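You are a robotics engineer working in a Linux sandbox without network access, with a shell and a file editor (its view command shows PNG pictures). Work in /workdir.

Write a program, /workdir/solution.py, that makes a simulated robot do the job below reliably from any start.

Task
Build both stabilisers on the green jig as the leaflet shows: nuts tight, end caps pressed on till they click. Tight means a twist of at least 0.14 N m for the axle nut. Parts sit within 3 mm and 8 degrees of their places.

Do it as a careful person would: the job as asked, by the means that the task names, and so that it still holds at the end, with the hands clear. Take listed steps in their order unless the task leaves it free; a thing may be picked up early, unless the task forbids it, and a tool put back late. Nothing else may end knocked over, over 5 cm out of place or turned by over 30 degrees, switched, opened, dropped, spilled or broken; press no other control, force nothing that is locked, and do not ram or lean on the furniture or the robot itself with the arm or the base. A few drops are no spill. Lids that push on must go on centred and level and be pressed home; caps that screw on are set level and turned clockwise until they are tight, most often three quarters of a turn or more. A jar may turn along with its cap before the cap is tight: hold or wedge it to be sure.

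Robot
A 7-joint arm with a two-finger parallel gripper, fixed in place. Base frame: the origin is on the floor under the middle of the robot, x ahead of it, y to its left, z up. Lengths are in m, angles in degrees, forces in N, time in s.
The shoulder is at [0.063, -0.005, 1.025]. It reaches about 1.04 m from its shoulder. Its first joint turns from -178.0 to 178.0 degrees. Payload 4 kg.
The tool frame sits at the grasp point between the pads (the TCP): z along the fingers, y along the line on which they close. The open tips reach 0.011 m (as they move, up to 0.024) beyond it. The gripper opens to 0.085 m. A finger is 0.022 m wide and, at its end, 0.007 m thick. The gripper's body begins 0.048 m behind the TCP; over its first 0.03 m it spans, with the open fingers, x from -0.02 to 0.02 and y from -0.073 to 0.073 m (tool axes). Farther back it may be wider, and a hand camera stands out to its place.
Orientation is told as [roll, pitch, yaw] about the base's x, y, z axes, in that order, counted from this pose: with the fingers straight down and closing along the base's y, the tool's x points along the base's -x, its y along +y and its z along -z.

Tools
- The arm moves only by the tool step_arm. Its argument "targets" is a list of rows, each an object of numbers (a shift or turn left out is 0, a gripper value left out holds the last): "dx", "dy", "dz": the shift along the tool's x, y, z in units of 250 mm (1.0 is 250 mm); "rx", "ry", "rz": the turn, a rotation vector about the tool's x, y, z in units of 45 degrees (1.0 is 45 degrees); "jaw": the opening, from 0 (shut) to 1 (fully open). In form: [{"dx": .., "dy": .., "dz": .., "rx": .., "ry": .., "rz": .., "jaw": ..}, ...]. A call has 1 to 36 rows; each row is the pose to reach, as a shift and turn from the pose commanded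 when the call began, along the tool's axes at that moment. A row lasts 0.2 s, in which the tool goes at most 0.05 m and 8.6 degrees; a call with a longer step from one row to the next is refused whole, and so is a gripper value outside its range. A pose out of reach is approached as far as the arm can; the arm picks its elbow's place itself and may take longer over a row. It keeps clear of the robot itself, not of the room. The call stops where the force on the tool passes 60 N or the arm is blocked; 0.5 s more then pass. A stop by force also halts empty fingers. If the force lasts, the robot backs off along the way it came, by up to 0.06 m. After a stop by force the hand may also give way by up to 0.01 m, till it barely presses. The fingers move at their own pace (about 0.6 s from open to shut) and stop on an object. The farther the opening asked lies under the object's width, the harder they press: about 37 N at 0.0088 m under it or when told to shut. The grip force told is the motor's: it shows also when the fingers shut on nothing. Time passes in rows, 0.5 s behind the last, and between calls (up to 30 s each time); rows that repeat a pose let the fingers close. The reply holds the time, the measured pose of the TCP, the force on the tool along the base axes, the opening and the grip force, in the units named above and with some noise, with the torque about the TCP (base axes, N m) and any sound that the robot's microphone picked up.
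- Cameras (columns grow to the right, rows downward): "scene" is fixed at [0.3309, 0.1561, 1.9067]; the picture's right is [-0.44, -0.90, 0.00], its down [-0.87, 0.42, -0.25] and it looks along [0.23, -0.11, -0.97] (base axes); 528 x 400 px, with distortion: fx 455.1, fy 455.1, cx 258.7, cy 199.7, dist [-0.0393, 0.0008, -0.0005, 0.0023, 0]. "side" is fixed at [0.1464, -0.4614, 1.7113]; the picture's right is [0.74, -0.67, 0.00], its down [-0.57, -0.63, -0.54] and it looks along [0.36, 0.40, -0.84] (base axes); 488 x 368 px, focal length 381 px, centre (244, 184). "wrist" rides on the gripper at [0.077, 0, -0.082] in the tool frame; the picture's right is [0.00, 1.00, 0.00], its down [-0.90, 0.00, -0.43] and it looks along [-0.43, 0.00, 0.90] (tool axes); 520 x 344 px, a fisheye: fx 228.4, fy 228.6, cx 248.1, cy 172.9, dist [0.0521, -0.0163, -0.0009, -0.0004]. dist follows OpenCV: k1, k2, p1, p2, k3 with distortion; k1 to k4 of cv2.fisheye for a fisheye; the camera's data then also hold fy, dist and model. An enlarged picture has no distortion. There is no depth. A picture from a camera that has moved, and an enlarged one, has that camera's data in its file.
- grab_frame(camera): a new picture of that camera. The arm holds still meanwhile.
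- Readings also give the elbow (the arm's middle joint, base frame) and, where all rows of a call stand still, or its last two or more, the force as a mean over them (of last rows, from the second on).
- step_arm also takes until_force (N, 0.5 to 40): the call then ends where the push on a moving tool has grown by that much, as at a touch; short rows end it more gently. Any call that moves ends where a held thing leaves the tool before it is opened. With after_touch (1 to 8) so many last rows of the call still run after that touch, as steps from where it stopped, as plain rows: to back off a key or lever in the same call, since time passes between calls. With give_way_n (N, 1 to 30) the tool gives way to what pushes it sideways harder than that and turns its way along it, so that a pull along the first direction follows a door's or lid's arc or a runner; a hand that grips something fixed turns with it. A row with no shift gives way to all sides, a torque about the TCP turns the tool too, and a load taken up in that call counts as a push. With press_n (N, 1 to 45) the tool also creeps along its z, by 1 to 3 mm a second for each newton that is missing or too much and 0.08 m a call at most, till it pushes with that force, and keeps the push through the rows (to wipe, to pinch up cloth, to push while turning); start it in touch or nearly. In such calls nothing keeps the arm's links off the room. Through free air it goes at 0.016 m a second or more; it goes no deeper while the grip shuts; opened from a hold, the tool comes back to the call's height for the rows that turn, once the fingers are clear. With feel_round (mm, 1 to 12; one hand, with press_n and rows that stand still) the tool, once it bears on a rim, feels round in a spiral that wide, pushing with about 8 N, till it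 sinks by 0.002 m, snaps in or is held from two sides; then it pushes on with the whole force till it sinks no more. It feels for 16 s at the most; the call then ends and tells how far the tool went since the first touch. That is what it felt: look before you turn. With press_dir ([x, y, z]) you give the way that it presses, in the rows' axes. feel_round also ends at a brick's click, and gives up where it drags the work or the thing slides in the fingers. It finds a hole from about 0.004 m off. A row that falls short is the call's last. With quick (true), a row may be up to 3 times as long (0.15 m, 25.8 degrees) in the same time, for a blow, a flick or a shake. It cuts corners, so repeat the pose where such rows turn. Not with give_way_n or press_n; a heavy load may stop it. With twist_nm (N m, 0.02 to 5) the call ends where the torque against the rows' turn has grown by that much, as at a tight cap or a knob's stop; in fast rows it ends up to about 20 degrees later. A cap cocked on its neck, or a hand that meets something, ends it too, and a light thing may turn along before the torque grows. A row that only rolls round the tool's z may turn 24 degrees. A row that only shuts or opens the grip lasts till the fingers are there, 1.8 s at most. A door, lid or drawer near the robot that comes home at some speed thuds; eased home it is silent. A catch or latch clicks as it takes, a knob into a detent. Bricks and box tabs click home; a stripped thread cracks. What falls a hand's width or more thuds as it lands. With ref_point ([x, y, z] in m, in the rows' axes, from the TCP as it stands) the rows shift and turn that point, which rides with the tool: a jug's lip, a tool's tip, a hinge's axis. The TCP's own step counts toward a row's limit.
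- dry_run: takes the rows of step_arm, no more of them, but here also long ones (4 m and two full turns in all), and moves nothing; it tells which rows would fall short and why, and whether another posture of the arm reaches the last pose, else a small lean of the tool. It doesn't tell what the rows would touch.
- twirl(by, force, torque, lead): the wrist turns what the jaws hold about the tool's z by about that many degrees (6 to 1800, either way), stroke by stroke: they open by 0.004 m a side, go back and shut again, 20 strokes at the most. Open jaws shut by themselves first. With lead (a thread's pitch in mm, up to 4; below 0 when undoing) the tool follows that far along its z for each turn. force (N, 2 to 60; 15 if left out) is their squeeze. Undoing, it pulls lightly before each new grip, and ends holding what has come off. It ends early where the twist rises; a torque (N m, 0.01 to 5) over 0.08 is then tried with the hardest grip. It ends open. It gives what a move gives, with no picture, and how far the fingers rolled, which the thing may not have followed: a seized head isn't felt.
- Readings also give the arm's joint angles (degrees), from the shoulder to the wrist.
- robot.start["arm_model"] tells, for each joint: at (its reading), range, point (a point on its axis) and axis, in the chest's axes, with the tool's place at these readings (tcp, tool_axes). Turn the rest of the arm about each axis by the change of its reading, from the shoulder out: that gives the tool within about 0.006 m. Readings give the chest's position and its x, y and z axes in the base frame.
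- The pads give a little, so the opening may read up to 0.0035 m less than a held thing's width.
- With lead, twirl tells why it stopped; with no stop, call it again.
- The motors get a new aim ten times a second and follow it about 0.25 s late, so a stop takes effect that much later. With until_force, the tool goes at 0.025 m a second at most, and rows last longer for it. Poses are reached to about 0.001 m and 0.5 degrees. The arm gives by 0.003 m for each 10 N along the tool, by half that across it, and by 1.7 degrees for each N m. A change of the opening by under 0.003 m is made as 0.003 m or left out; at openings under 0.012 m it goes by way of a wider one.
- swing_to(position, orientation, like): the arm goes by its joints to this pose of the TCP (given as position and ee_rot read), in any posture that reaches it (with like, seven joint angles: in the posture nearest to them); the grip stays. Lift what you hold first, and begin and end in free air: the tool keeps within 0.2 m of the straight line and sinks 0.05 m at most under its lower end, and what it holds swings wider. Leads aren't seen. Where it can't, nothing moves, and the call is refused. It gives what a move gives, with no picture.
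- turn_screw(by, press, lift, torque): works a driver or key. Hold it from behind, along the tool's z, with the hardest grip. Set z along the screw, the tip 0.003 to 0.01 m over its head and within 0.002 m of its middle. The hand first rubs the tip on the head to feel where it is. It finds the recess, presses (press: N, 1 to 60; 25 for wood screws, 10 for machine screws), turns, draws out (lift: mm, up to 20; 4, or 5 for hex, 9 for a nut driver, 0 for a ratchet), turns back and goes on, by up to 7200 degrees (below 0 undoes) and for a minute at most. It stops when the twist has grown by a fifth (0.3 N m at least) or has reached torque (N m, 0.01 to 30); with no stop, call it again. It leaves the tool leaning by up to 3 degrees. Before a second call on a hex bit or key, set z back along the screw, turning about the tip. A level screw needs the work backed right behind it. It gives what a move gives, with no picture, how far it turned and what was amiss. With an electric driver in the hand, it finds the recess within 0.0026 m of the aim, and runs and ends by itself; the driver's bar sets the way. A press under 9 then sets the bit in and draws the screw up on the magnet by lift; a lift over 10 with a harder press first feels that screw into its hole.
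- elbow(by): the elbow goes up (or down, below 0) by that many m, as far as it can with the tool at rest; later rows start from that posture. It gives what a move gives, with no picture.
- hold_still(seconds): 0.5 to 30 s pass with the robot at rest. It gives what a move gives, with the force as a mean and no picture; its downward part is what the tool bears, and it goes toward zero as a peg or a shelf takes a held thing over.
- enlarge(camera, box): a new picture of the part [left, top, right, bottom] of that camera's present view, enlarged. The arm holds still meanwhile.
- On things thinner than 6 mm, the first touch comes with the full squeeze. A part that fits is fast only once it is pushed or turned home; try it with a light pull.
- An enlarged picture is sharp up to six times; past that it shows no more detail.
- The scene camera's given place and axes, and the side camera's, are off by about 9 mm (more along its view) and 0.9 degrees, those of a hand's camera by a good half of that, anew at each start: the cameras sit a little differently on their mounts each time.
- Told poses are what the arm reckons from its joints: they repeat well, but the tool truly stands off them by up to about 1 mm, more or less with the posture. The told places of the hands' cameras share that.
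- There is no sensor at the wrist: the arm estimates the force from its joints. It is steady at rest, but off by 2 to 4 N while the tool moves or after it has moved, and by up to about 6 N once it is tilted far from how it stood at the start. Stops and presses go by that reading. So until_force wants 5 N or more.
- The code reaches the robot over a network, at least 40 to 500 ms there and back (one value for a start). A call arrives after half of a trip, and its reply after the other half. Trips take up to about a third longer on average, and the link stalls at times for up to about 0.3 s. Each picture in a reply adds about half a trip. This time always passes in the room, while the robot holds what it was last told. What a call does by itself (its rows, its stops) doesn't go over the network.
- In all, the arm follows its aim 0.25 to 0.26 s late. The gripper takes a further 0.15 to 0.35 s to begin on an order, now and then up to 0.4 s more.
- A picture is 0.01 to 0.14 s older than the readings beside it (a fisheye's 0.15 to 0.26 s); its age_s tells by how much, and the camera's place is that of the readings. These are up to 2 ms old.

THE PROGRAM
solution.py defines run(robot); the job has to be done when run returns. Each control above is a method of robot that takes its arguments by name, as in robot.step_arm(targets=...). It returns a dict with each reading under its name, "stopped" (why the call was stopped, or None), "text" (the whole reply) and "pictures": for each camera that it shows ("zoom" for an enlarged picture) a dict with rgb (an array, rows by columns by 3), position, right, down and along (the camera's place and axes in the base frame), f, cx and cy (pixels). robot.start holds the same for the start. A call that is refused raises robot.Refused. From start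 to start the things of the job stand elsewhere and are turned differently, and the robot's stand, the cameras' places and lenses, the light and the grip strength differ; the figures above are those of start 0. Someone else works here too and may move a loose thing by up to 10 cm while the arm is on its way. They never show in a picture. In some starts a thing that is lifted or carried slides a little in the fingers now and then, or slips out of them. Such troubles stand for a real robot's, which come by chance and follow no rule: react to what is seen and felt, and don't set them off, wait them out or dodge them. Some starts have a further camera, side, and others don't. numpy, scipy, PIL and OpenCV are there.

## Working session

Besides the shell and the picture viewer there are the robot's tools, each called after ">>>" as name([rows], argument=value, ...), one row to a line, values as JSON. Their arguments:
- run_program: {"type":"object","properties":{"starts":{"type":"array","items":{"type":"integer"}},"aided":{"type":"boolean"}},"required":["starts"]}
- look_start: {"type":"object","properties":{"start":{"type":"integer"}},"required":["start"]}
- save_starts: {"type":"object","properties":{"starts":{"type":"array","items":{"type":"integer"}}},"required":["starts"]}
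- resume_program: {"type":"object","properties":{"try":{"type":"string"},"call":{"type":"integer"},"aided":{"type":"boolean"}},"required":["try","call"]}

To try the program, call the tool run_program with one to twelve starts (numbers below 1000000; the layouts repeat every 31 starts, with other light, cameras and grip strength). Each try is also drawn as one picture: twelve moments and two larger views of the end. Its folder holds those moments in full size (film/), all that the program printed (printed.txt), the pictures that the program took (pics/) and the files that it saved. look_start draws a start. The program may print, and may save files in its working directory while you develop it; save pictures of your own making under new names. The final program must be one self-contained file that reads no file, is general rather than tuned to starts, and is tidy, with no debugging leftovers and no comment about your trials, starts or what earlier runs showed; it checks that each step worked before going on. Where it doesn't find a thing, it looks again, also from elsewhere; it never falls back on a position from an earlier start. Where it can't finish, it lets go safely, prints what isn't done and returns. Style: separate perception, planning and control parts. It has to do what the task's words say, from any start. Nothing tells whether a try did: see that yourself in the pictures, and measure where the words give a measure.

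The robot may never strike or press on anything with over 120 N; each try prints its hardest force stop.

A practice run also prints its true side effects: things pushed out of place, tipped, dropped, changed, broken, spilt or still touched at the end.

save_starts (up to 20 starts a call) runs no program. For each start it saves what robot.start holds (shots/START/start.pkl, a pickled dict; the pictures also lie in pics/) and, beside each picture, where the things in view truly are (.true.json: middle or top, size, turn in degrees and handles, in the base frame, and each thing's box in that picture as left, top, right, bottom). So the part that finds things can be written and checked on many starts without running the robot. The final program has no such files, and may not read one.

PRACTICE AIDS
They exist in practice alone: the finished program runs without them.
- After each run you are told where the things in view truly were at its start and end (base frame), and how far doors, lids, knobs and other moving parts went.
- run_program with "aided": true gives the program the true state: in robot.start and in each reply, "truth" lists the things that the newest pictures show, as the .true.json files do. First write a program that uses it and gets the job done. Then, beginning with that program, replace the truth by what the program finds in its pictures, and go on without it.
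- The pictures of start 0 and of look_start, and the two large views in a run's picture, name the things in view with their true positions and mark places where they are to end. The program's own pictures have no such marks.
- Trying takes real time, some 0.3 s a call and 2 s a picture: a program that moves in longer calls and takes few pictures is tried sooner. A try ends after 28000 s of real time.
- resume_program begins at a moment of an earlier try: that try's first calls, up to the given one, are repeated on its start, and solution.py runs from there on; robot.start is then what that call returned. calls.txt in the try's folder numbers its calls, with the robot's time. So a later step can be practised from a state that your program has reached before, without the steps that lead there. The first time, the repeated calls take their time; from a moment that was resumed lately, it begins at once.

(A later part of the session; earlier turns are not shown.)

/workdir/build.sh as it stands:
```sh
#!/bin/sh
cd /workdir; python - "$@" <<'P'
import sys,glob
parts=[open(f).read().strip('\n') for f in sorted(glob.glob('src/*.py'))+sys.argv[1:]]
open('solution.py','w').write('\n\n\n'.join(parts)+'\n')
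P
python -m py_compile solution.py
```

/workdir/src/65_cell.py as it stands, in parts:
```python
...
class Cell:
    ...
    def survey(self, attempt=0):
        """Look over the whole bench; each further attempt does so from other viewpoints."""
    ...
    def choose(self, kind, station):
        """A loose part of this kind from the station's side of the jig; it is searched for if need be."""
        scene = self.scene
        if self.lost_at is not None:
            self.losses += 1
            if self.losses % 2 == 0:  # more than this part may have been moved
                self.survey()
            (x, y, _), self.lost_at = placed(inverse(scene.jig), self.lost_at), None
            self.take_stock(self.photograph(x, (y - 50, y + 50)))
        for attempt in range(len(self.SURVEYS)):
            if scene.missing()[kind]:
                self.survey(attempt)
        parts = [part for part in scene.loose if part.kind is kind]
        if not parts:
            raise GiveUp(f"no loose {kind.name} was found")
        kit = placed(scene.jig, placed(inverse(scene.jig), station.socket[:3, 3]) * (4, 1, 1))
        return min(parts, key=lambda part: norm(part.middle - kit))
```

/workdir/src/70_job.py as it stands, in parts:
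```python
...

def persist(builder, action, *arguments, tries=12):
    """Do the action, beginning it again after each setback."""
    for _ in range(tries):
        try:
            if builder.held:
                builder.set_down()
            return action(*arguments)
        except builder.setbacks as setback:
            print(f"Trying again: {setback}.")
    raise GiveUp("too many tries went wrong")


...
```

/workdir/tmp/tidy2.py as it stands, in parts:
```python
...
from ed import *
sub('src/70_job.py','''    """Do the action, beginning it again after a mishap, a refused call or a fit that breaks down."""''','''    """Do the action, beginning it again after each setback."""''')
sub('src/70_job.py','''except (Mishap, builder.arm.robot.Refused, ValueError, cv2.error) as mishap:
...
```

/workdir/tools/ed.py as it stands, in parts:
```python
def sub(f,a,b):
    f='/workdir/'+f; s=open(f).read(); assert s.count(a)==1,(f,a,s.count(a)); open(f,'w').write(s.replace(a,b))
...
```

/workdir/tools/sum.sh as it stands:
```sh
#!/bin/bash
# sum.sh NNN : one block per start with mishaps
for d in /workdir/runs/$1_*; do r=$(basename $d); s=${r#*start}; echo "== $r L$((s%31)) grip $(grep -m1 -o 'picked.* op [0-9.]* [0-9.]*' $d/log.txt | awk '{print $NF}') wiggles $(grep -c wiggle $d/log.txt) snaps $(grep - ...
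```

View /workdir/runs/029_start167/film.png

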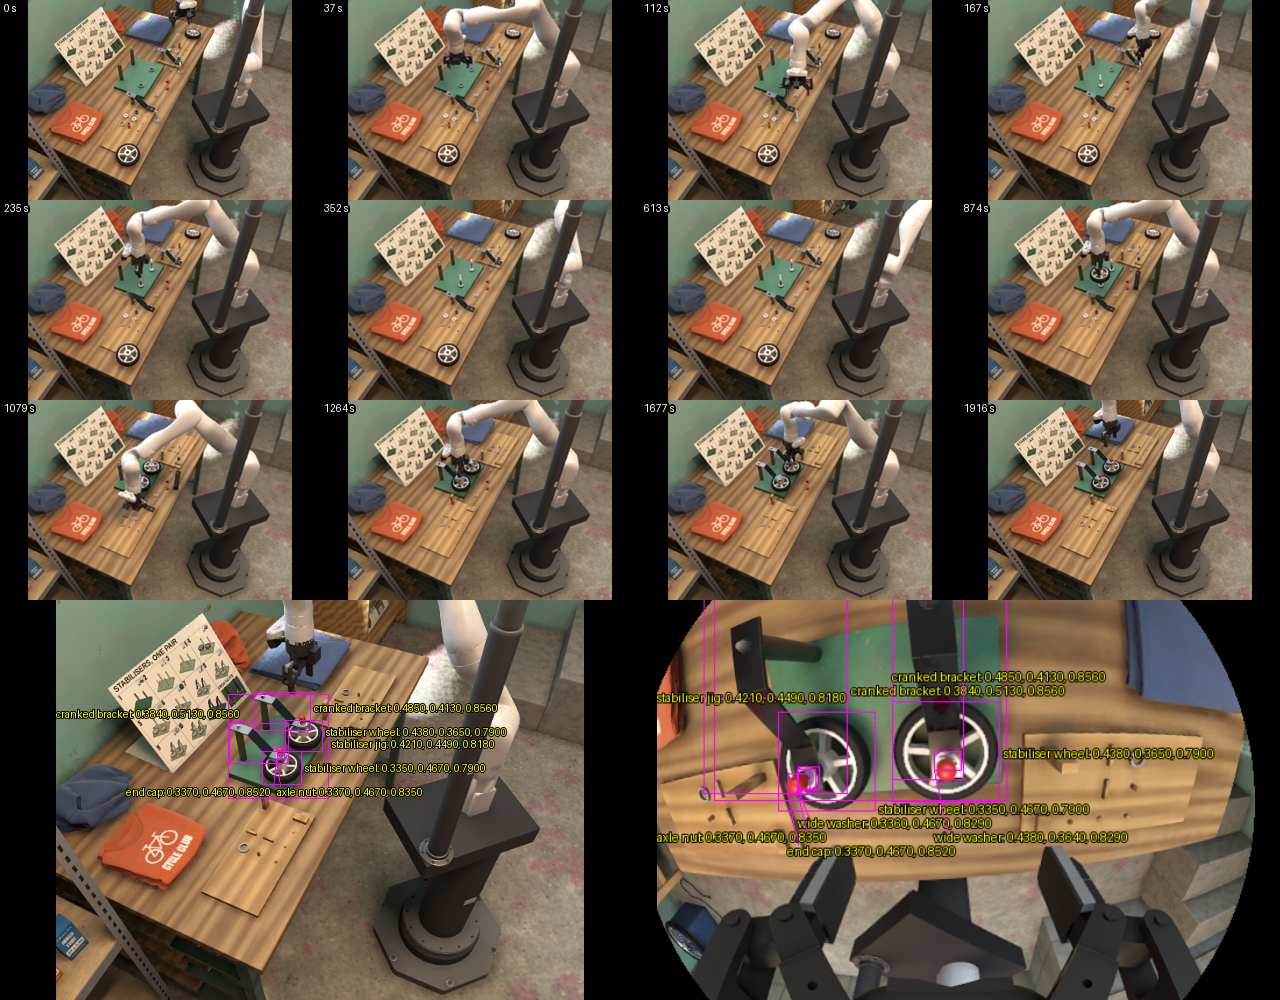

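```bash
cd /workdir
cat runs/0{18,23,25,27,28,29}_*/log.txt | grep -h "MISHAP\|GIVEUP" | sed -E 's/^\[[^]]*\] //' | sort | uniq -c | sort -rn; echo; grep -h "set down" runs/0{18,23,25,27,28,29}_*/log.txt | awk '{print $7}' | sort | uniq -c; echo; grep -l GIVEUP runs/0{18,23,25,27,28,29}_*/log.txt | while read f; do echo $f $(grep GIVEUP $f | head -1); done
```

```text
     15 MISHAP the bush is no longer where it was seen
     14 MISHAP the fingers missed the washer
     13 MISHAP the bolt could not be stood upright
     12 MISHAP the fingers have no room round the nut
     12 MISHAP the bolt is no longer where it was seen
      9 MISHAP the wheel slipped out of the fingers
      8 MISHAP the fingers missed the wheel
      7 MISHAP the bracket slipped out of the fingers
      6 MISHAP the fingers missed the nut
      5 MISHAP the wheel is not on the jig
      5 MISHAP the nut slipped out of the fingers
      5 MISHAP the fingers missed the cap
      5 GIVEUP too many tries went wrong
      4 MISHAP the nut is not on the jig
      4 MISHAP the fingers missed the bolt
      4 MISHAP the bolt slipped out of the fingers
      3 MISHAP the fingers missed the spacer
      3 MISHAP the bush is not on the jig
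      3 MISHAP the bracket is not on the jig
      2 MISHAP the cap slipped out of the fingers
      2 MISHAP the cap is not on the jig
      2 MISHAP the cap is no longer where it was seen
      2 MISHAP the bush slipped out of the fingers
      2 MISHAP the bush is stuck above its seat
      2 MISHAP the bolt is not on the jig
      1 MISHAP the spacer slipped out of the fingers
      1 MISHAP the fingers have no room round the bush
      1 GIVEUP the jig's sockets could not be measured

     75 bolt
      1 bracket
     12 cap
      7 nut
     11 spacer

runs/023_start100/log.txt [1614 t962 c583 v141] GIVEUP too many tries went wrong
runs/023_start107/log.txt [197 t141 c75 v26] GIVEUP the jig's sockets could not be measured
runs/025_start107/log.txt [2247 t1249 c613 v278] GIVEUP too many tries went wrong
runs/027_start128/log.txt [1725 t921 c513 v119] GIVEUP too many tries went wrong
runs/027_start137/log.txt [4473 t2783 c1240 v282] GIVEUP too many tries went wrong
runs/028_start137/log.txt [3031 t1033 c505 v226] GIVEUP too many tries went wrong
```

```bash
cd /workdir && python - <<'E'
exec(open('tools/ed.py').read())
sub('src/65_cell.py','''            if self.losses % 2 == 0:  # more than this part may have been moved
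                self.survey()
''','''            if self.losses % 2 == 0:  # more than this part may have been moved, or it may be hidden
                self.survey((self.losses // 2 - 1) % len(self.SURVEYS))
''')
sub('src/70_job.py','tries=12','tries=15')
E
./build.sh exp/devhead.py; cp solution.py tmp/sol030.py; awk 'length>120' src/*.py
```

```text
(no output)
```

>>> run_program(starts=[193,196,200,201,171,172,173,174,31004,31005,31012,31013])

```text
start 193: the program ran to its end; ended at 1423 s after 618 calls; force stops 0; side effects: none; picture: runs/030_start193/film.png
truly, at the start (base frame, m): stabiliser jig middle [0.491, 0.52, 0.818], turned -45.0 degrees; axle bolt middle [0.028, 0.804, 0.784], turned 14.0 degrees; brass bush middle [0.168, 0.677, 0.771], turned -46.0 degrees; stabiliser wheel middle [0.107, 0.74, 0.77], turned -46.0 degrees; wide washer middle [0.24, 0.674, 0.762], turned -46.0 degrees; wide washer middle [0.204, 0.64, 0.762], turned -46.0 degrees; spacer middle [0.148, 0.536, 0.746], turned -136.0 degrees; cranked bracket middle [0.277, 0.578, 0.796], turned -46.0 degrees; axle bolt middle [0.616, 0.293, 0.796], turned 85.0 degrees; brass bush middle [0.66, 0.207, 0.771], turned -47.0 degrees; stabiliser wheel middle [0.771, 0.074, 0.767], turned 119.0 degrees; wide washer middle [0.661, 0.279, 0.762], turned -47.0 degrees; wide washer middle [0.625, 0.245, 0.762], turned -47.0 degrees; spacer middle [0.486, 0.209, 0.746], turned 168.0 degrees; cranked bracket middle [0.566, 0.32, 0.796], turned -47.0 degrees; axle nut middle [0.283, 0.689, 0.749], turned -134.0 degrees
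truly, at the end (base frame, m): stabiliser jig middle [0.491, 0.52, 0.818], turned -45.0 degrees; axle bolt middle [0.407, 0.537, 0.807], turned -110.0 degrees; brass bush middle [0.408, 0.537, 0.79], turned -84.0 degrees; stabiliser wheel middle [0.407, 0.537, 0.79], turned -67.0 degrees; wide washer middle [0.407, 0.538, 0.811], turned -46.0 degrees; wide washer middle [0.407, 0.538, 0.829], turned -44.0 degrees; spacer middle [0.407, 0.538, 0.818], turned -136.0 degrees; cranked bracket middle [0.455, 0.585, 0.856], turned -45.0 degrees; axle bolt middle [0.509, 0.436, 0.807], turned 130.0 degrees; brass bush middle [0.51, 0.436, 0.79], turned -17.0 degrees; stabiliser wheel middle [0.51, 0.435, 0.79], turned 172.0 degrees; wide washer middle [0.509, 0.436, 0.829], turned -42.0 degrees; spacer middle [0.509, 0.436, 0.818], turned -163.0 degrees; cranked bracket middle [0.557, 0.483, 0.856], turned -46.0 degrees; axle nut middle [0.407, 0.537, 0.835], turned -77.0 degrees; end cap middle [0.407, 0.537, 0.851], turned 60.0 degrees
Trying again: the fingers missed the wheel.
Both stabilisers are built.

start 196: the program ran to its end; ended at 1873 s after 916 calls; force stops 0; side effects: st cap0 on the floor; picture: runs/030_start196/film.png
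truly, at the start (base frame, m): stabiliser jig middle [0.491, 0.449, 0.818], turned -45.0 degrees; axle bolt middle [0.187, 0.436, 0.784], turned -33.0 degrees; brass bush middle [0.161, 0.61, 0.771], turned -45.0 degrees; stabiliser wheel middle [0.122, 0.707, 0.77], turned -119.0 degrees; wide washer middle [0.233, 0.608, 0.762], turned -45.0 degrees; wide washer middle [0.198, 0.573, 0.762], turned -45.0 degrees; spacer middle [-0.015, 0.628, 0.746], turned 93.0 degrees; cranked bracket middle [0.272, 0.512, 0.796], turned -45.0 degrees; axle bolt middle [0.68, 0.16, 0.796], turned -44.0 degrees; brass bush middle [0.65, 0.126, 0.771], turned -44.0 degrees; stabiliser wheel middle [0.741, 0.02, 0.77], turned -61.0 degrees; wide washer middle [0.648, 0.199, 0.762], turned -44.0 degrees; wide washer middle [0.613, 0.163, 0.762], turned -44.0 degrees; spacer middle [0.568, 0.074, 0.749], turned -43.0 degrees; cranked bracket middle [0.551, 0.236, 0.796], turned -44.0 degrees; axle nut middle [0.1, 0.573, 0.757], turned 142.0 degrees
truly, at the end (base frame, m): stabiliser jig middle [0.491, 0.449, 0.818], turned -45.0 degrees; axle bolt middle [0.407, 0.467, 0.807], turned -50.0 degrees; brass bush middle [0.408, 0.467, 0.79], turned -80.0 degrees; stabiliser wheel middle [0.408, 0.467, 0.79], turned -155.0 degrees; wide washer middle [0.407, 0.467, 0.829], turned -62.0 degrees; cranked bracket middle [0.455, 0.514, 0.856], turned -46.0 degrees; axle bolt middle [0.509, 0.365, 0.807], turned 10.0 degrees; brass bush middle [0.509, 0.365, 0.79], turned -32.0 degrees; stabiliser wheel middle [0.509, 0.365, 0.79], turned -32.0 degrees; wide washer middle [0.509, 0.365, 0.811], turned -27.0 degrees; wide washer middle [0.509, 0.365, 0.829], turned -29.0 degrees; spacer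 middle [0.509, 0.364, 0.818], turned -82.0 degrees; cranked bracket middle [0.556, 0.413, 0.856], turned -45.0 degrees; end cap middle [0.994, -0.039, 0.01], turned -91.0 degrees; axle nut middle [0.509, 0.365, 0.835], turned 114.0 degrees; end cap middle [0.407, 0.467, 0.851], turned -138.0 degrees
Trying again: the cap slipped out of the fingers.
Trying again: the cap slipped out of the fingers.
Trying again: the cap is no longer where it was seen.
Trying again: the cap is no longer where it was seen.
Trying again: a pose is out of reach.
Trying again: a pose is out of reach.
Trying again: a pose is out of reach.
Trying again: a pose is out of reach.
Trying again: a pose is out of reach.
Trying again: a pose is out of reach.
Trying again: a pose is out of reach.
Trying again: a pose is out of reach.
Trying again: a pose is out of reach.
Trying again: a pose is out of reach.
Trying again: a pose is out of reach.
Trying again: a pose is out of reach.
Trying again: a pose is out of reach.
Stopped, because too many tries went wrong.
Not done: right cap

start 200: the program ran to its end; ended at 1386 s after 627 calls; force stops 0; side effects: none; picture: runs/030_start200/film.png
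truly, at the start (base frame, m): stabiliser jig middle [0.456, 0.555, 0.818], turned -45.0 degrees; axle bolt middle [0.045, 0.607, 0.784], turned 106.0 degrees; brass bush middle [0.117, 0.733, 0.771], turned -51.0 degrees; stabiliser wheel middle [-0.005, 0.734, 0.768], turned -56.0 degrees; wide washer middle [0.188, 0.724, 0.762], turned -51.0 degrees; wide washer middle [0.149, 0.693, 0.762], turned -51.0 degrees; spacer middle [0.248, 0.708, 0.749], turned -51.0 degrees; cranked bracket middle [0.216, 0.625, 0.796], turned -51.0 degrees; axle bolt middle [0.583, 0.202, 0.796], turned 73.0 degrees; brass bush middle [0.617, 0.225, 0.771], turned -45.0 degrees; stabiliser wheel middle [0.679, 0.163, 0.77], turned -45.0 degrees; wide washer middle [0.615, 0.297, 0.762], turned -45.0 degrees; wide washer middle [0.58, 0.262, 0.762], turned -45.0 degrees; spacer middle [0.563, 0.123, 0.746], turned -133.0 degrees; cranked bracket middle [0.519, 0.335, 0.796], turned -45.0 degrees; axle nut middle [0.109, 0.559, 0.745], turned 19.0 degrees
truly, at the end (base frame, m): stabiliser jig middle [0.456, 0.555, 0.818], turned -45.0 degrees; axle bolt middle [0.372, 0.573, 0.807], turned 71.0 degrees; brass bush middle [0.372, 0.573, 0.79], turned -79.0 degrees; stabiliser wheel middle [0.372, 0.573, 0.79], turned -169.0 degrees; wide washer middle [0.372, 0.573, 0.811], turned -25.0 degrees; wide washer middle [0.372, 0.573, 0.829], turned -55.0 degrees; spacer middle [0.372, 0.573, 0.818], turned -123.0 degrees; cranked bracket middle [0.419, 0.621, 0.856], turned -45.0 degrees; axle bolt middle [0.474, 0.471, 0.807], turned 71.0 degrees; brass bush middle [0.474, 0.471, 0.79], turned 5.0 degrees; stabiliser wheel middle [0.474, 0.471, 0.79], turned -13.0 degrees; wide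 washer middle [0.474, 0.471, 0.829], turned -24.0 degrees; spacer middle [0.473, 0.471, 0.818], turned -123.0 degrees; cranked bracket middle [0.521, 0.519, 0.856], turned -44.0 degrees; axle nut middle [0.372, 0.573, 0.835], turned -12.0 degrees; end cap middle [0.372, 0.573, 0.851], turned 85.0 degrees
Both stabilisers are built.

start 201: the program ran to its end; ended at 1626 s after 642 calls; force stops 0; side effects: none; picture: runs/030_start201/film.png
truly, at the start (base frame, m): stabiliser jig middle [0.456, 0.484, 0.818], turned -45.0 degrees; axle bolt middle [0.168, 0.783, 0.77], turned 62.0 degrees; brass bush middle [0.129, 0.636, 0.771], turned -46.0 degrees; stabiliser wheel middle [0.017, 0.784, 0.766], turned 38.0 degrees; wide washer middle [0.201, 0.634, 0.762], turned -46.0 degrees; wide washer middle [0.165, 0.599, 0.762], turned -46.0 degrees; spacer middle [0.15, 0.446, 0.746], turned -22.0 degrees; cranked bracket middle [0.238, 0.537, 0.796], turned -46.0 degrees; axle bolt middle [0.451, 0.126, 0.784], turned 22.0 degrees; brass bush middle [0.619, 0.161, 0.771], turned -42.0 degrees; stabiliser wheel middle [0.684, 0.102, 0.77], turned -42.0 degrees; wide washer middle [0.613, 0.233, 0.762], turned -42.0 degrees; wide washer middle [0.58, 0.195, 0.762], turned -42.0 degrees; spacer middle [0.56, 0.081, 0.749], turned -42.0 degrees; cranked bracket middle [0.515, 0.266, 0.796], turned -42.0 degrees; axle nut middle [0.274, 0.335, 0.745], turned -71.0 degrees
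truly, at the end (base frame, m): stabiliser jig middle [0.456, 0.484, 0.818], turned -45.0 degrees; axle bolt middle [0.372, 0.502, 0.807], turned -109.0 degrees; brass bush middle [0.372, 0.502, 0.79], turned -63.0 degrees; stabiliser wheel middle [0.372, 0.501, 0.79], turned -77.0 degrees; wide washer middle [0.372, 0.502, 0.811], turned -49.0 degrees; wide washer middle [0.371, 0.502, 0.829], turned -31.0 degrees; spacer middle [0.372, 0.502, 0.818], turned -71.0 degrees; cranked bracket middle [0.419, 0.55, 0.856], turned -45.0 degrees; axle bolt middle [0.474, 0.4, 0.807], turned 10.0 degrees; brass bush middle [0.473, 0.4, 0.79], turned 9.0 degrees; stabiliser wheel middle [0.473, 0.4, 0.79], turned -10.0 degrees; wide washer middle [0.474, 0.4, 0.811], turned -27.0 degrees; wide washer middle [0.474, 0.4, 0.829], turned -30.0 degrees; spacer middle [0.474, 0.4, 0.818], turned 90.0 degrees; cranked bracket middle [0.522, 0.448, 0.856], turned -46.0 degrees; axle nut middle [0.372, 0.502, 0.835], turned -126.0 degrees
Both stabilisers are built.

start 171: the program ran to its end; ended at 1304 s after 564 calls; force stops 0; side effects: none; picture: runs/030_start171/film.png
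truly, at the start (base frame, m): stabiliser jig middle [0.456, 0.484, 0.818], turned -45.0 degrees; axle bolt middle [0.047, 0.63, 0.796], turned -159.0 degrees; brass bush middle [0.103, 0.654, 0.771], turned -50.0 degrees; stabiliser wheel middle [0.004, 0.776, 0.77], turned 91.0 degrees; wide washer middle [0.175, 0.646, 0.762], turned -50.0 degrees; wide washer middle [0.137, 0.614, 0.762], turned -50.0 degrees; spacer middle [0.27, 0.427, 0.746], turned 21.0 degrees; cranked bracket middle [0.205, 0.547, 0.796], turned -50.0 degrees; axle bolt middle [0.354, 0.269, 0.784], turned 136.0 degrees; brass bush middle [0.62, 0.163, 0.771], turned -44.0 degrees; stabiliser wheel middle [0.692, 0.032, 0.77], turned -117.0 degrees; wide washer middle [0.618, 0.235, 0.762], turned -44.0 degrees; wide washer middle [0.583, 0.199, 0.762], turned -44.0 degrees; spacer middle [0.52, 0.125, 0.746], turned -54.0 degrees; cranked bracket middle [0.521, 0.271, 0.796], turned -44.0 degrees; axle nut middle [0.312, 0.693, 0.745], turned -88.0 degrees
truly, at the end (base frame, m): stabiliser jig middle [0.456, 0.484, 0.818], turned -45.0 degrees; axle bolt middle [0.372, 0.502, 0.807], turned 131.0 degrees; brass bush middle [0.372, 0.502, 0.79], turned -69.0 degrees; stabiliser wheel middle [0.372, 0.502, 0.79], turned -23.0 degrees; wide washer middle [0.372, 0.502, 0.829], turned -57.0 degrees; spacer middle [0.372, 0.503, 0.818], turned 1.0 degrees; cranked bracket middle [0.419, 0.551, 0.856], turned -45.0 degrees; axle bolt middle [0.474, 0.4, 0.807], turned 130.0 degrees; brass bush middle [0.473, 0.4, 0.79], turned -16.0 degrees; stabiliser wheel middle [0.474, 0.4, 0.79], turned -73.0 degrees; wide washer middle [0.474, 0.401, 0.811], turned -30.0 degrees; wide washer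 middle [0.474, 0.4, 0.829], turned -49.0 degrees; spacer middle [0.474, 0.4, 0.818], turned -55.0 degrees; cranked bracket middle [0.522, 0.448, 0.856], turned -45.0 degrees; axle nut middle [0.372, 0.502, 0.835], turned -126.0 degrees; end cap middle [0.372, 0.502, 0.851], turned 17.0 degrees
Both stabilisers are built.

start 172: the program ran to its end; ended at 1297 s after 564 calls; force stops 0; side effects: none; picture: runs/030_start172/film.png
truly, at the start (base frame, m): stabiliser jig middle [0.615, 0.07, 0.818], turned -90.0 degrees; axle bolt middle [0.44, 0.091, 0.784], turned -101.0 degrees; brass bush middle [0.495, 0.417, 0.771], turned -90.0 degrees; stabiliser wheel middle [0.521, 0.577, 0.77], turned 51.0 degrees; wide washer middle [0.545, 0.365, 0.762], turned -90.0 degrees; wide washer middle [0.495, 0.365, 0.762], turned -90.0 degrees; spacer middle [0.683, 0.331, 0.746], turned 88.0 degrees; cranked bracket middle [0.504, 0.27, 0.796], turned -90.0 degrees; axle bolt middle [0.388, -0.201, 0.784], turned -31.0 degrees; brass bush middle [0.495, -0.277, 0.771], turned -90.0 degrees; stabiliser wheel middle [0.495, -0.365, 0.77], turned -90.0 degrees; wide washer middle [0.545, -0.225, 0.762], turned -90.0 degrees; wide washer middle [0.495, -0.225, 0.762], turned -90.0 degrees; spacer middle [0.377, -0.339, 0.746], turned -158.0 degrees; cranked bracket middle [0.504, -0.13, 0.796], turned -90.0 degrees; axle nut middle [0.413, 0.203, 0.745], turned 12.0 degrees
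truly, at the end (base frame, m): stabiliser jig middle [0.615, 0.07, 0.818], turned -90.0 degrees; axle bolt middle [0.568, 0.142, 0.807], turned -95.0 degrees; brass bush middle [0.567, 0.142, 0.79], turned -133.0 degrees; stabiliser wheel middle [0.567, 0.143, 0.79], turned 42.0 degrees; wide washer middle [0.568, 0.142, 0.811], turned -98.0 degrees; wide washer middle [0.568, 0.142, 0.829], turned -91.0 degrees; spacer middle [0.567, 0.143, 0.818], turned 77.0 degrees; cranked bracket middle [0.636, 0.142, 0.856], turned -91.0 degrees; axle bolt middle [0.568, -0.002, 0.807], turned -35.0 degrees; brass bush middle [0.568, -0.002, 0.79], turned -37.0 degrees; stabiliser wheel middle [0.568, -0.002, 0.79], turned -53.0 degrees; wide washer middle [0.568, -0.001, 0.829], turned -81.0 degrees; cranked bracket middle [0.636, -0.002, 0.856], turned -91.0 degrees; axle nut middle [0.568, 0.142, 0.835], turned -60.0 degrees; end cap middle [0.568, 0.142, 0.851], turned 111.0 degrees; axle nut middle [0.568, -0.002, 0.835], turned -120.0 degrees
Both stabilisers are built.

start 173: the program ran to its end; ended at 1315 s after 565 calls; force stops 0; side effects: none; picture: runs/030_start173/film.png
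truly, at the start (base frame, m): stabiliser jig middle [0.565, 0.12, 0.818], turned -90.0 degrees; axle bolt middle [0.384, 0.479, 0.796], turned -109.0 degrees; brass bush middle [0.445, 0.467, 0.771], turned -90.0 degrees; stabiliser wheel middle [0.419, 0.624, 0.77], turned 51.0 degrees; wide washer middle [0.495, 0.415, 0.762], turned -90.0 degrees; wide washer middle [0.445, 0.415, 0.762], turned -90.0 degrees; spacer middle [0.557, 0.605, 0.746], turned -70.0 degrees; cranked bracket middle [0.454, 0.32, 0.796], turned -90.0 degrees; axle bolt middle [0.399, -0.033, 0.784], turned -56.0 degrees; brass bush middle [0.445, -0.227, 0.771], turned -90.0 degrees; stabiliser wheel middle [0.445, -0.315, 0.77], turned -90.0 degrees; wide washer middle [0.495, -0.175, 0.762], turned -90.0 degrees; wide washer middle [0.445, -0.175, 0.762], turned -90.0 degrees; spacer middle [0.476, -0.457, 0.746], turned 143.0 degrees; cranked bracket middle [0.454, -0.08, 0.796], turned -90.0 degrees; axle nut middle [0.548, 0.517, 0.745], turned -112.0 degrees
truly, at the end (base frame, m): stabiliser jig middle [0.565, 0.12, 0.818], turned -90.0 degrees; axle bolt middle [0.518, 0.192, 0.807], turned -155.0 degrees; brass bush middle [0.517, 0.192, 0.79], turned -124.0 degrees; stabiliser wheel middle [0.517, 0.192, 0.79], turned 39.0 degrees; wide washer middle [0.517, 0.192, 0.811], turned -88.0 degrees; wide washer middle [0.518, 0.192, 0.829], turned -94.0 degrees; cranked bracket middle [0.585, 0.192, 0.856], turned -90.0 degrees; axle bolt middle [0.518, 0.048, 0.807], turned -35.0 degrees; brass bush middle [0.518, 0.048, 0.79], turned -32.0 degrees; stabiliser wheel middle [0.518, 0.048, 0.79], turned -52.0 degrees; wide washer middle [0.518, 0.049, 0.811], turned -63.0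 degrees; wide washer middle [0.518, 0.049, 0.829], turned -67.0 degrees; spacer middle [0.518, 0.048, 0.818], turned -153.0 degrees; cranked bracket middle [0.586, 0.048, 0.856], turned -91.0 degrees; axle nut middle [0.518, 0.192, 0.835], turned -113.0 degrees; end cap middle [0.518, 0.192, 0.852], turned -163.0 degrees
Both stabilisers are built.

start 174: the program ran to its end; ended at 1219 s after 567 calls; force stops 0; side effects: none; picture: runs/030_start174/film.png
truly, at the start (base frame, m): stabiliser jig middle [0.421, 0.52, 0.818], turned -45.0 degrees; axle bolt middle [-0.011, 0.648, 0.784], turned 18.0 degrees; brass bush middle [0.091, 0.68, 0.771], turned -45.0 degrees; stabiliser wheel middle [0.031, 0.823, 0.77], turned -138.0 degrees; wide washer middle [0.163, 0.679, 0.762], turned -45.0 degrees; wide washer middle [0.127, 0.643, 0.762], turned -45.0 degrees; spacer middle [0.282, 0.785, 0.746], turned 125.0 degrees; cranked bracket middle [0.201, 0.583, 0.796], turned -45.0 degrees; axle bolt middle [0.458, 0.13, 0.784], turned -111.0 degrees; brass bush middle [0.593, 0.196, 0.771], turned -45.0 degrees; stabiliser wheel middle [0.655, 0.134, 0.77], turned -45.0 degrees; wide washer middle [0.591, 0.268, 0.762], turned -45.0 degrees; wide washer middle [0.556, 0.233, 0.762], turned -45.0 degrees; spacer middle [0.309, 0.384, 0.746], turned -5.0 degrees; cranked bracket middle [0.494, 0.306, 0.796], turned -45.0 degrees; axle nut middle [-0.08, 0.765, 0.745], turned -21.0 degrees
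truly, at the end (base frame, m): stabiliser jig middle [0.421, 0.52, 0.818], turned -45.0 degrees; axle bolt middle [0.337, 0.537, 0.807], turned 10.0 degrees; brass bush middle [0.337, 0.537, 0.79], turned -66.0 degrees; stabiliser wheel middle [0.337, 0.537, 0.79], turned 133.0 degrees; wide washer middle [0.337, 0.537, 0.811], turned -58.0 degrees; wide washer middle [0.336, 0.538, 0.829], turned -32.0 degrees; spacer middle [0.336, 0.537, 0.818], turned 95.0 degrees; cranked bracket middle [0.385, 0.585, 0.856], turned -45.0 degrees; axle bolt middle [0.438, 0.436, 0.807], turned -50.0 degrees; brass bush middle [0.438, 0.436, 0.79], turned -49.0 degrees; stabiliser wheel middle [0.438, 0.435, 0.79], turned -10.0 degrees; wide washer middle [0.438, 0.436, 0.811], turned -24.0 degrees; wide washer middle [0.438, 0.436, 0.829], turned -14.0 degrees; spacer middle [0.438, 0.435, 0.818], turned -24.0 degrees; cranked bracket middle [0.486, 0.483, 0.856], turned -46.0 degrees; axle nut middle [0.337, 0.537, 0.835], turned -74.0 degrees
Both stabilisers are built.

start 31004: the program ran to its end; ended at 1456 s after 595 calls; force stops 0; side effects: none; picture: runs/030_start31004/film.png
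truly, at the start (base frame, m): stabiliser jig middle [0.491, 0.52, 0.818], turned -45.0 degrees; axle bolt middle [0.286, 0.419, 0.784], turned -89.0 degrees; brass bush middle [0.162, 0.669, 0.771], turned -45.0 degrees; stabiliser wheel middle [0.081, 0.761, 0.77], turned -71.0 degrees; wide washer middle [0.234, 0.668, 0.762], turned -45.0 degrees; wide washer middle [0.199, 0.632, 0.762], turned -45.0 degrees; spacer middle [0.217, 0.458, 0.746], turned 103.0 degrees; cranked bracket middle [0.273, 0.572, 0.796], turned -45.0 degrees; axle bolt middle [0.618, 0.283, 0.796], turned 136.0 degrees; brass bush middle [0.666, 0.195, 0.771], turned -42.0 degrees; stabiliser wheel middle [0.72, 0.095, 0.77], turned 47.0 degrees; wide washer middle [0.661, 0.267, 0.762], turned -42.0 degrees; wide washer middle [0.627, 0.23, 0.762], turned -42.0 degrees; spacer middle [0.339, 0.356, 0.746], turned -157.0 degrees; cranked bracket middle [0.563, 0.3, 0.796], turned -42.0 degrees; axle nut middle [0.202, 0.729, 0.757], turned 155.0 degrees
truly, at the end (base frame, m): stabiliser jig middle [0.491, 0.52, 0.818], turned -45.0 degrees; axle bolt middle [0.407, 0.538, 0.807], turned -109.0 degrees; brass bush middle [0.408, 0.538, 0.79], turned -74.0 degrees; stabiliser wheel middle [0.408, 0.537, 0.79], turned -89.0 degrees; wide washer middle [0.407, 0.537, 0.811], turned -60.0 degrees; wide washer middle [0.408, 0.538, 0.829], turned -53.0 degrees; spacer middle [0.408, 0.538, 0.818], turned 73.0 degrees; cranked bracket middle [0.455, 0.586, 0.856], turned -45.0 degrees; axle bolt middle [0.509, 0.436, 0.807], turned 130.0 degrees; brass bush middle [0.509, 0.435, 0.79], turned -28.0 degrees; stabiliser wheel middle [0.509, 0.435, 0.79], turned 77.0 degrees; wide washer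 middle [0.509, 0.435, 0.829], turned -23.0 degrees; spacer middle [0.509, 0.436, 0.818], turned -158.0 degrees; cranked bracket middle [0.557, 0.483, 0.856], turned -45.0 degrees; axle nut middle [0.407, 0.538, 0.835], turned 112.0 degrees; end cap middle [0.407, 0.538, 0.851], turned 88.0 degrees
Trying again: the fingers missed the spacer.
Both stabilisers are built.

start 31005: the program ran to its end; ended at 1317 s after 583 calls; force stops 0; side effects: none; picture: runs/030_start31005/film.png
truly, at the start (base frame, m): stabiliser jig middle [0.456, 0.555, 0.818], turned -45.0 degrees; axle bolt middle [0.127, 0.863, 0.784], turned -51.0 degrees; brass bush middle [0.126, 0.716, 0.771], turned -45.0 degrees; stabiliser wheel middle [0.01, 0.789, 0.77], turned -148.0 degrees; wide washer middle [0.198, 0.714, 0.762], turned -45.0 degrees; wide washer middle [0.163, 0.679, 0.762], turned -45.0 degrees; spacer middle [0.236, 0.458, 0.746], turned 95.0 degrees; cranked bracket middle [0.236, 0.618, 0.796], turned -45.0 degrees; axle bolt middle [0.456, 0.219, 0.784], turned 55.0 degrees; brass bush middle [0.625, 0.238, 0.771], turned -43.0 degrees; stabiliser wheel middle [0.714, 0.11, 0.77], turned 176.0 degrees; wide washer middle [0.621, 0.31, 0.762], turned -43.0 degrees; wide washer middle [0.587, 0.273, 0.762], turned -43.0 degrees; spacer middle [0.501, 0.177, 0.746], turned -105.0 degrees; cranked bracket middle [0.523, 0.344, 0.796], turned -43.0 degrees; axle nut middle [0.105, 0.689, 0.757], turned -132.0 degrees
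truly, at the end (base frame, m): stabiliser jig middle [0.456, 0.555, 0.818], turned -45.0 degrees; axle bolt middle [0.372, 0.573, 0.807], turned 10.0 degrees; brass bush middle [0.372, 0.573, 0.79], turned -64.0 degrees; stabiliser wheel middle [0.372, 0.573, 0.79], turned -155.0 degrees; wide washer middle [0.372, 0.573, 0.811], turned -51.0 degrees; wide washer middle [0.372, 0.573, 0.829], turned -57.0 degrees; spacer middle [0.372, 0.573, 0.818], turned 76.0 degrees; cranked bracket middle [0.42, 0.621, 0.856], turned -45.0 degrees; axle bolt middle [0.474, 0.471, 0.807], turned 70.0 degrees; brass bush middle [0.474, 0.471, 0.79], turned -34.0 degrees; stabiliser wheel middle [0.474, 0.471, 0.79], turned -150.0 degrees; wide washer middle [0.473, 0.471, 0.811], turned -27.0 degrees; wide washer middle [0.473, 0.471, 0.829], turned -24.0 degrees; cranked bracket middle [0.522, 0.519, 0.856], turned -45.0 degrees; axle nut middle [0.372, 0.573, 0.835], turned -142.0 degrees; end cap middle [0.372, 0.573, 0.851], turned -148.0 degrees
Both stabilisers are built.

start 31012: the program ran to its end; ended at 1400 s after 576 calls; force stops 0; side effects: none; picture: runs/030_start31012/film.png
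truly, at the start (base frame, m): stabiliser jig middle [0.421, 0.449, 0.818], turned -45.0 degrees; axle bolt middle [0.086, 0.46, 0.784], turned -105.0 degrees; brass bush middle [0.091, 0.61, 0.771], turned -45.0 degrees; stabiliser wheel middle [-0.063, 0.66, 0.77], turned -2.0 degrees; wide washer middle [0.163, 0.608, 0.762], turned -45.0 degrees; wide washer middle [0.127, 0.573, 0.762], turned -45.0 degrees; spacer middle [0.168, 0.547, 0.758], turned 150.0 degrees; cranked bracket middle [0.201, 0.512, 0.796], turned -45.0 degrees; axle bolt middle [0.378, 0.204, 0.784], turned -72.0 degrees; brass bush middle [0.581, 0.119, 0.771], turned -45.0 degrees; stabiliser wheel middle [0.677, -0.024, 0.768], turned -144.0 degrees; wide washer middle [0.58, 0.191, 0.762], turned -45.0 degrees; wide washer middle [0.544, 0.156, 0.762], turned -45.0 degrees; spacer middle [0.481, 0.167, 0.758], turned -15.0 degrees; cranked bracket middle [0.484, 0.229, 0.796], turned -45.0 degrees; axle nut middle [0.251, 0.406, 0.745], turned -164.0 degrees
truly, at the end (base frame, m): stabiliser jig middle [0.421, 0.449, 0.818], turned -45.0 degrees; axle bolt middle [0.337, 0.467, 0.807], turned -110.0 degrees; brass bush middle [0.336, 0.467, 0.79], turned -66.0 degrees; stabiliser wheel middle [0.336, 0.466, 0.79], turned -49.0 degrees; wide washer middle [0.336, 0.466, 0.811], turned -49.0 degrees; wide washer middle [0.336, 0.467, 0.829], turned -32.0 degrees; spacer middle [0.337, 0.467, 0.818], turned 78.0 degrees; cranked bracket middle [0.385, 0.514, 0.856], turned -46.0 degrees; axle bolt middle [0.438, 0.365, 0.807], turned -49.0 degrees; brass bush middle [0.439, 0.365, 0.79], turned -3.0 degrees; stabiliser wheel middle [0.439, 0.365, 0.79], turned -61.0 degrees;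 wide washer middle [0.438, 0.365, 0.811], turned -40.0 degrees; wide washer middle [0.438, 0.365, 0.829], turned -50.0 degrees; spacer middle [0.438, 0.365, 0.818], turned 91.0 degrees; cranked bracket middle [0.486, 0.413, 0.856], turned -45.0 degrees; axle nut middle [0.337, 0.467, 0.835], turned 53.0 degrees
Both stabilisers are built.

start 31013: the program ran to its end; ended at 1493 s after 545 calls; force stops 0; side effects: none; picture: runs/030_start31013/film.png
truly, at the start (base frame, m): stabiliser jig middle [0.456, 0.484, 0.818], turned -45.0 degrees; axle bolt middle [0.028, 0.549, 0.747], turned -78.0 degrees; brass bush middle [0.124, 0.651, 0.771], turned -48.0 degrees; stabiliser wheel middle [-0.009, 0.75, 0.769], turned 68.0 degrees; wide washer middle [0.196, 0.647, 0.762], turned -48.0 degrees; wide washer middle [0.159, 0.613, 0.762], turned -48.0 degrees; spacer middle [0.277, 0.414, 0.746], turned 176.0 degrees; cranked bracket middle [0.229, 0.549, 0.796], turned -48.0 degrees; axle bolt middle [0.414, 0.335, 0.784], turned 70.0 degrees; brass bush middle [0.617, 0.154, 0.771], turned -45.0 degrees; stabiliser wheel middle [0.614, 0.02, 0.768], turned 61.0 degrees; wide washer middle [0.615, 0.226, 0.762], turned -45.0 degrees; wide washer middle [0.58, 0.191, 0.762], turned -45.0 degrees; spacer middle [0.472, 0.147, 0.746], turned -14.0 degrees; cranked bracket middle [0.519, 0.264, 0.796], turned -45.0 degrees; axle nut middle [0.071, 0.501, 0.745], turned 153.0 degrees
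truly, at the end (base frame, m): stabiliser jig middle [0.456, 0.484, 0.818], turned -45.0 degrees; axle bolt middle [0.028, 0.549, 0.747], turned -78.0 degrees; brass bush middle [0.124, 0.651, 0.771], turned -48.0 degrees; stabiliser wheel middle [-0.009, 0.75, 0.769], turned 68.0 degrees; wide washer middle [0.196, 0.647, 0.762], turned -48.0 degrees; wide washer middle [0.159, 0.613, 0.762], turned -48.0 degrees; spacer middle [0.277, 0.414, 0.746], turned 176.0 degrees; cranked bracket middle [0.229, 0.549, 0.796], turned -48.0 degrees; axle bolt middle [0.372, 0.502, 0.807], turned 76.0 degrees; brass bush middle [0.617, 0.154, 0.771], turned -45.0 degrees; stabiliser wheel middle [0.614, 0.02, 0.768], turned 61.0 degrees; wide washer middle [0.615, 0.226, 0.762], turned -45.0 degrees; wide washer middle [0.58, 0.191, 0.762], turned -45.0 degrees; spacer middle [0.472, 0.147, 0.746], turned -14.0 degrees; cranked bracket middle [0.519, 0.264, 0.796], turned -45.0 degrees; axle nut middle [0.071, 0.501, 0.745], turned 153.0 degrees
Trying again: the fingers have no room round the bolt.
Trying again: the bolt is no longer where it was seen.
Trying again: the fingers have no room round the bolt.
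Trying again: the fingers have no room round the bolt.
Trying again: the bolt is no longer where it was seen.
Trying again: the bolt is no longer where it was seen.
Trying again: the bolt is no longer where it was seen.
Trying again: the fingers have no room round the bolt.
Trying again: the bolt is no longer where it was seen.
Trying again: the bolt is no longer where it was seen.
Trying again: the bolt is no longer where it was seen.
Trying again: the bolt is no longer where it was seen.
Trying again: the bolt is no longer where it was seen.
Trying again: the bolt is no longer where it was seen.
Trying again: the bolt is no longer where it was seen.
Trying again: the bolt is no longer where it was seen.
Trying again: the bolt is no longer where it was seen.
Trying again: the bolt is no longer where it was seen.
Trying again: the bolt is no longer where it was seen.
Stopped, because too many tries went wrong.
Not done: right bolt, left bush, right bush, left wheel, right wheel, left washer, right washer, left spacer, right spacer, left bracket, right bracket, left washer, right washer, left nut, right nut, left cap, right cap
```

```bash
cd /workdir; tools/sum.sh 030
```

```text
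== 030_start171 L16 grip 24.80 wiggles 0 snaps 2 stagings 0 [3431 t1304 c564 v101] END

== 030_start172 L17 grip 33.20 wiggles 1 snaps 2 stagings 0 [3455 t1297 c564 v101] END

== 030_start173 L18 grip 23.90 wiggles 2 snaps 2 stagings 0 [3543 t1314 c565 v101] END

== 030_start174 L19 grip 30.80 wiggles 0 snaps 2 stagings 0 [3326 t1219 c567 v102] END

== 030_start193 L7 grip 39.90 wiggles 1 snaps 2 stagings 2 [3837 t1423 c618 v112] END
[c216 v51] fingers missed the wheel;
== 030_start196 L10 grip 21.30 wiggles 0 snaps 1 stagings 5 [4400 t1873 c916 v245] END
[c559 v100] cap slipped;[c649 v118] cap slipped;[c782 v176] cap is no longer where it was seen;[c883 v229] cap is no longer where it was seen;[c915 v245] MISHAP a pose is out of reach;[c915 v245] MISHAP a pose is out of reach;[c915 v245] MISHAP a pose is out of reach;[c915 v245] MISHAP a pose is out of reach;[c915 v245] MISHAP a pose is out of reach;[c915 v245] MISHAP a pose is out of reach;[c915 v245] MISHAP a pose is out of reach;[c915 v245] MISHAP a pose is out of reach;[c915 v245] MISHAP a pose is out of reach;[c915 v245] MISHAP a pose is out of reach;
== 030_start200 L14 grip 30.80 wiggles 0 snaps 2 stagings 3 [3587 t1386 c627 v113] END

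== 030_start201 L15 grip 23.90 wiggles 0 snaps 2 stagings 4 [3883 t1626 c642 v115] END

== 030_start31004 L4 grip 24.10 wiggles 7 snaps 2 stagings 0 [3597 t1456 c595 v105] END
[c286 v59] fingers missed the spacer;
== 030_start31005 L5 grip 44.00 wiggles 1 snaps 2 stagings 1 [3440 t1317 c583 v105] END

== 030_start31012 L12 grip 20.00 wiggles 4 snaps 2 stagings 0 [3609 t1400 c576 v102] END

== 030_start31013 L13 grip 20.20 wiggles 1 snaps 0 stagings 0 [3317 t1493 c545 v249] END
[c62 v25] fingers have no room round the bolt;[c72 v29] bolt is no longer where it was seen;[c110 v47] fingers have no room round the bolt;[c120 v51] fingers have no room round the bolt;[c193 v81] bolt is no longer where it was seen;[c203 v85] bolt is no longer where it was seen;[c241 v103] bolt is no longer where it was seen;[c251 v107] fingers have no room round the bolt;[c296 v132] bolt is no longer where it was seen;[c306 v136] bolt is no longer where it was seen;[c344 v154] bolt is no longer where it was seen;[c354 v158] bolt is no longer where it was seen;[c392 v176] bolt is no longer where it was seen;[c402 v180] bolt is no longer where it was seen;
```

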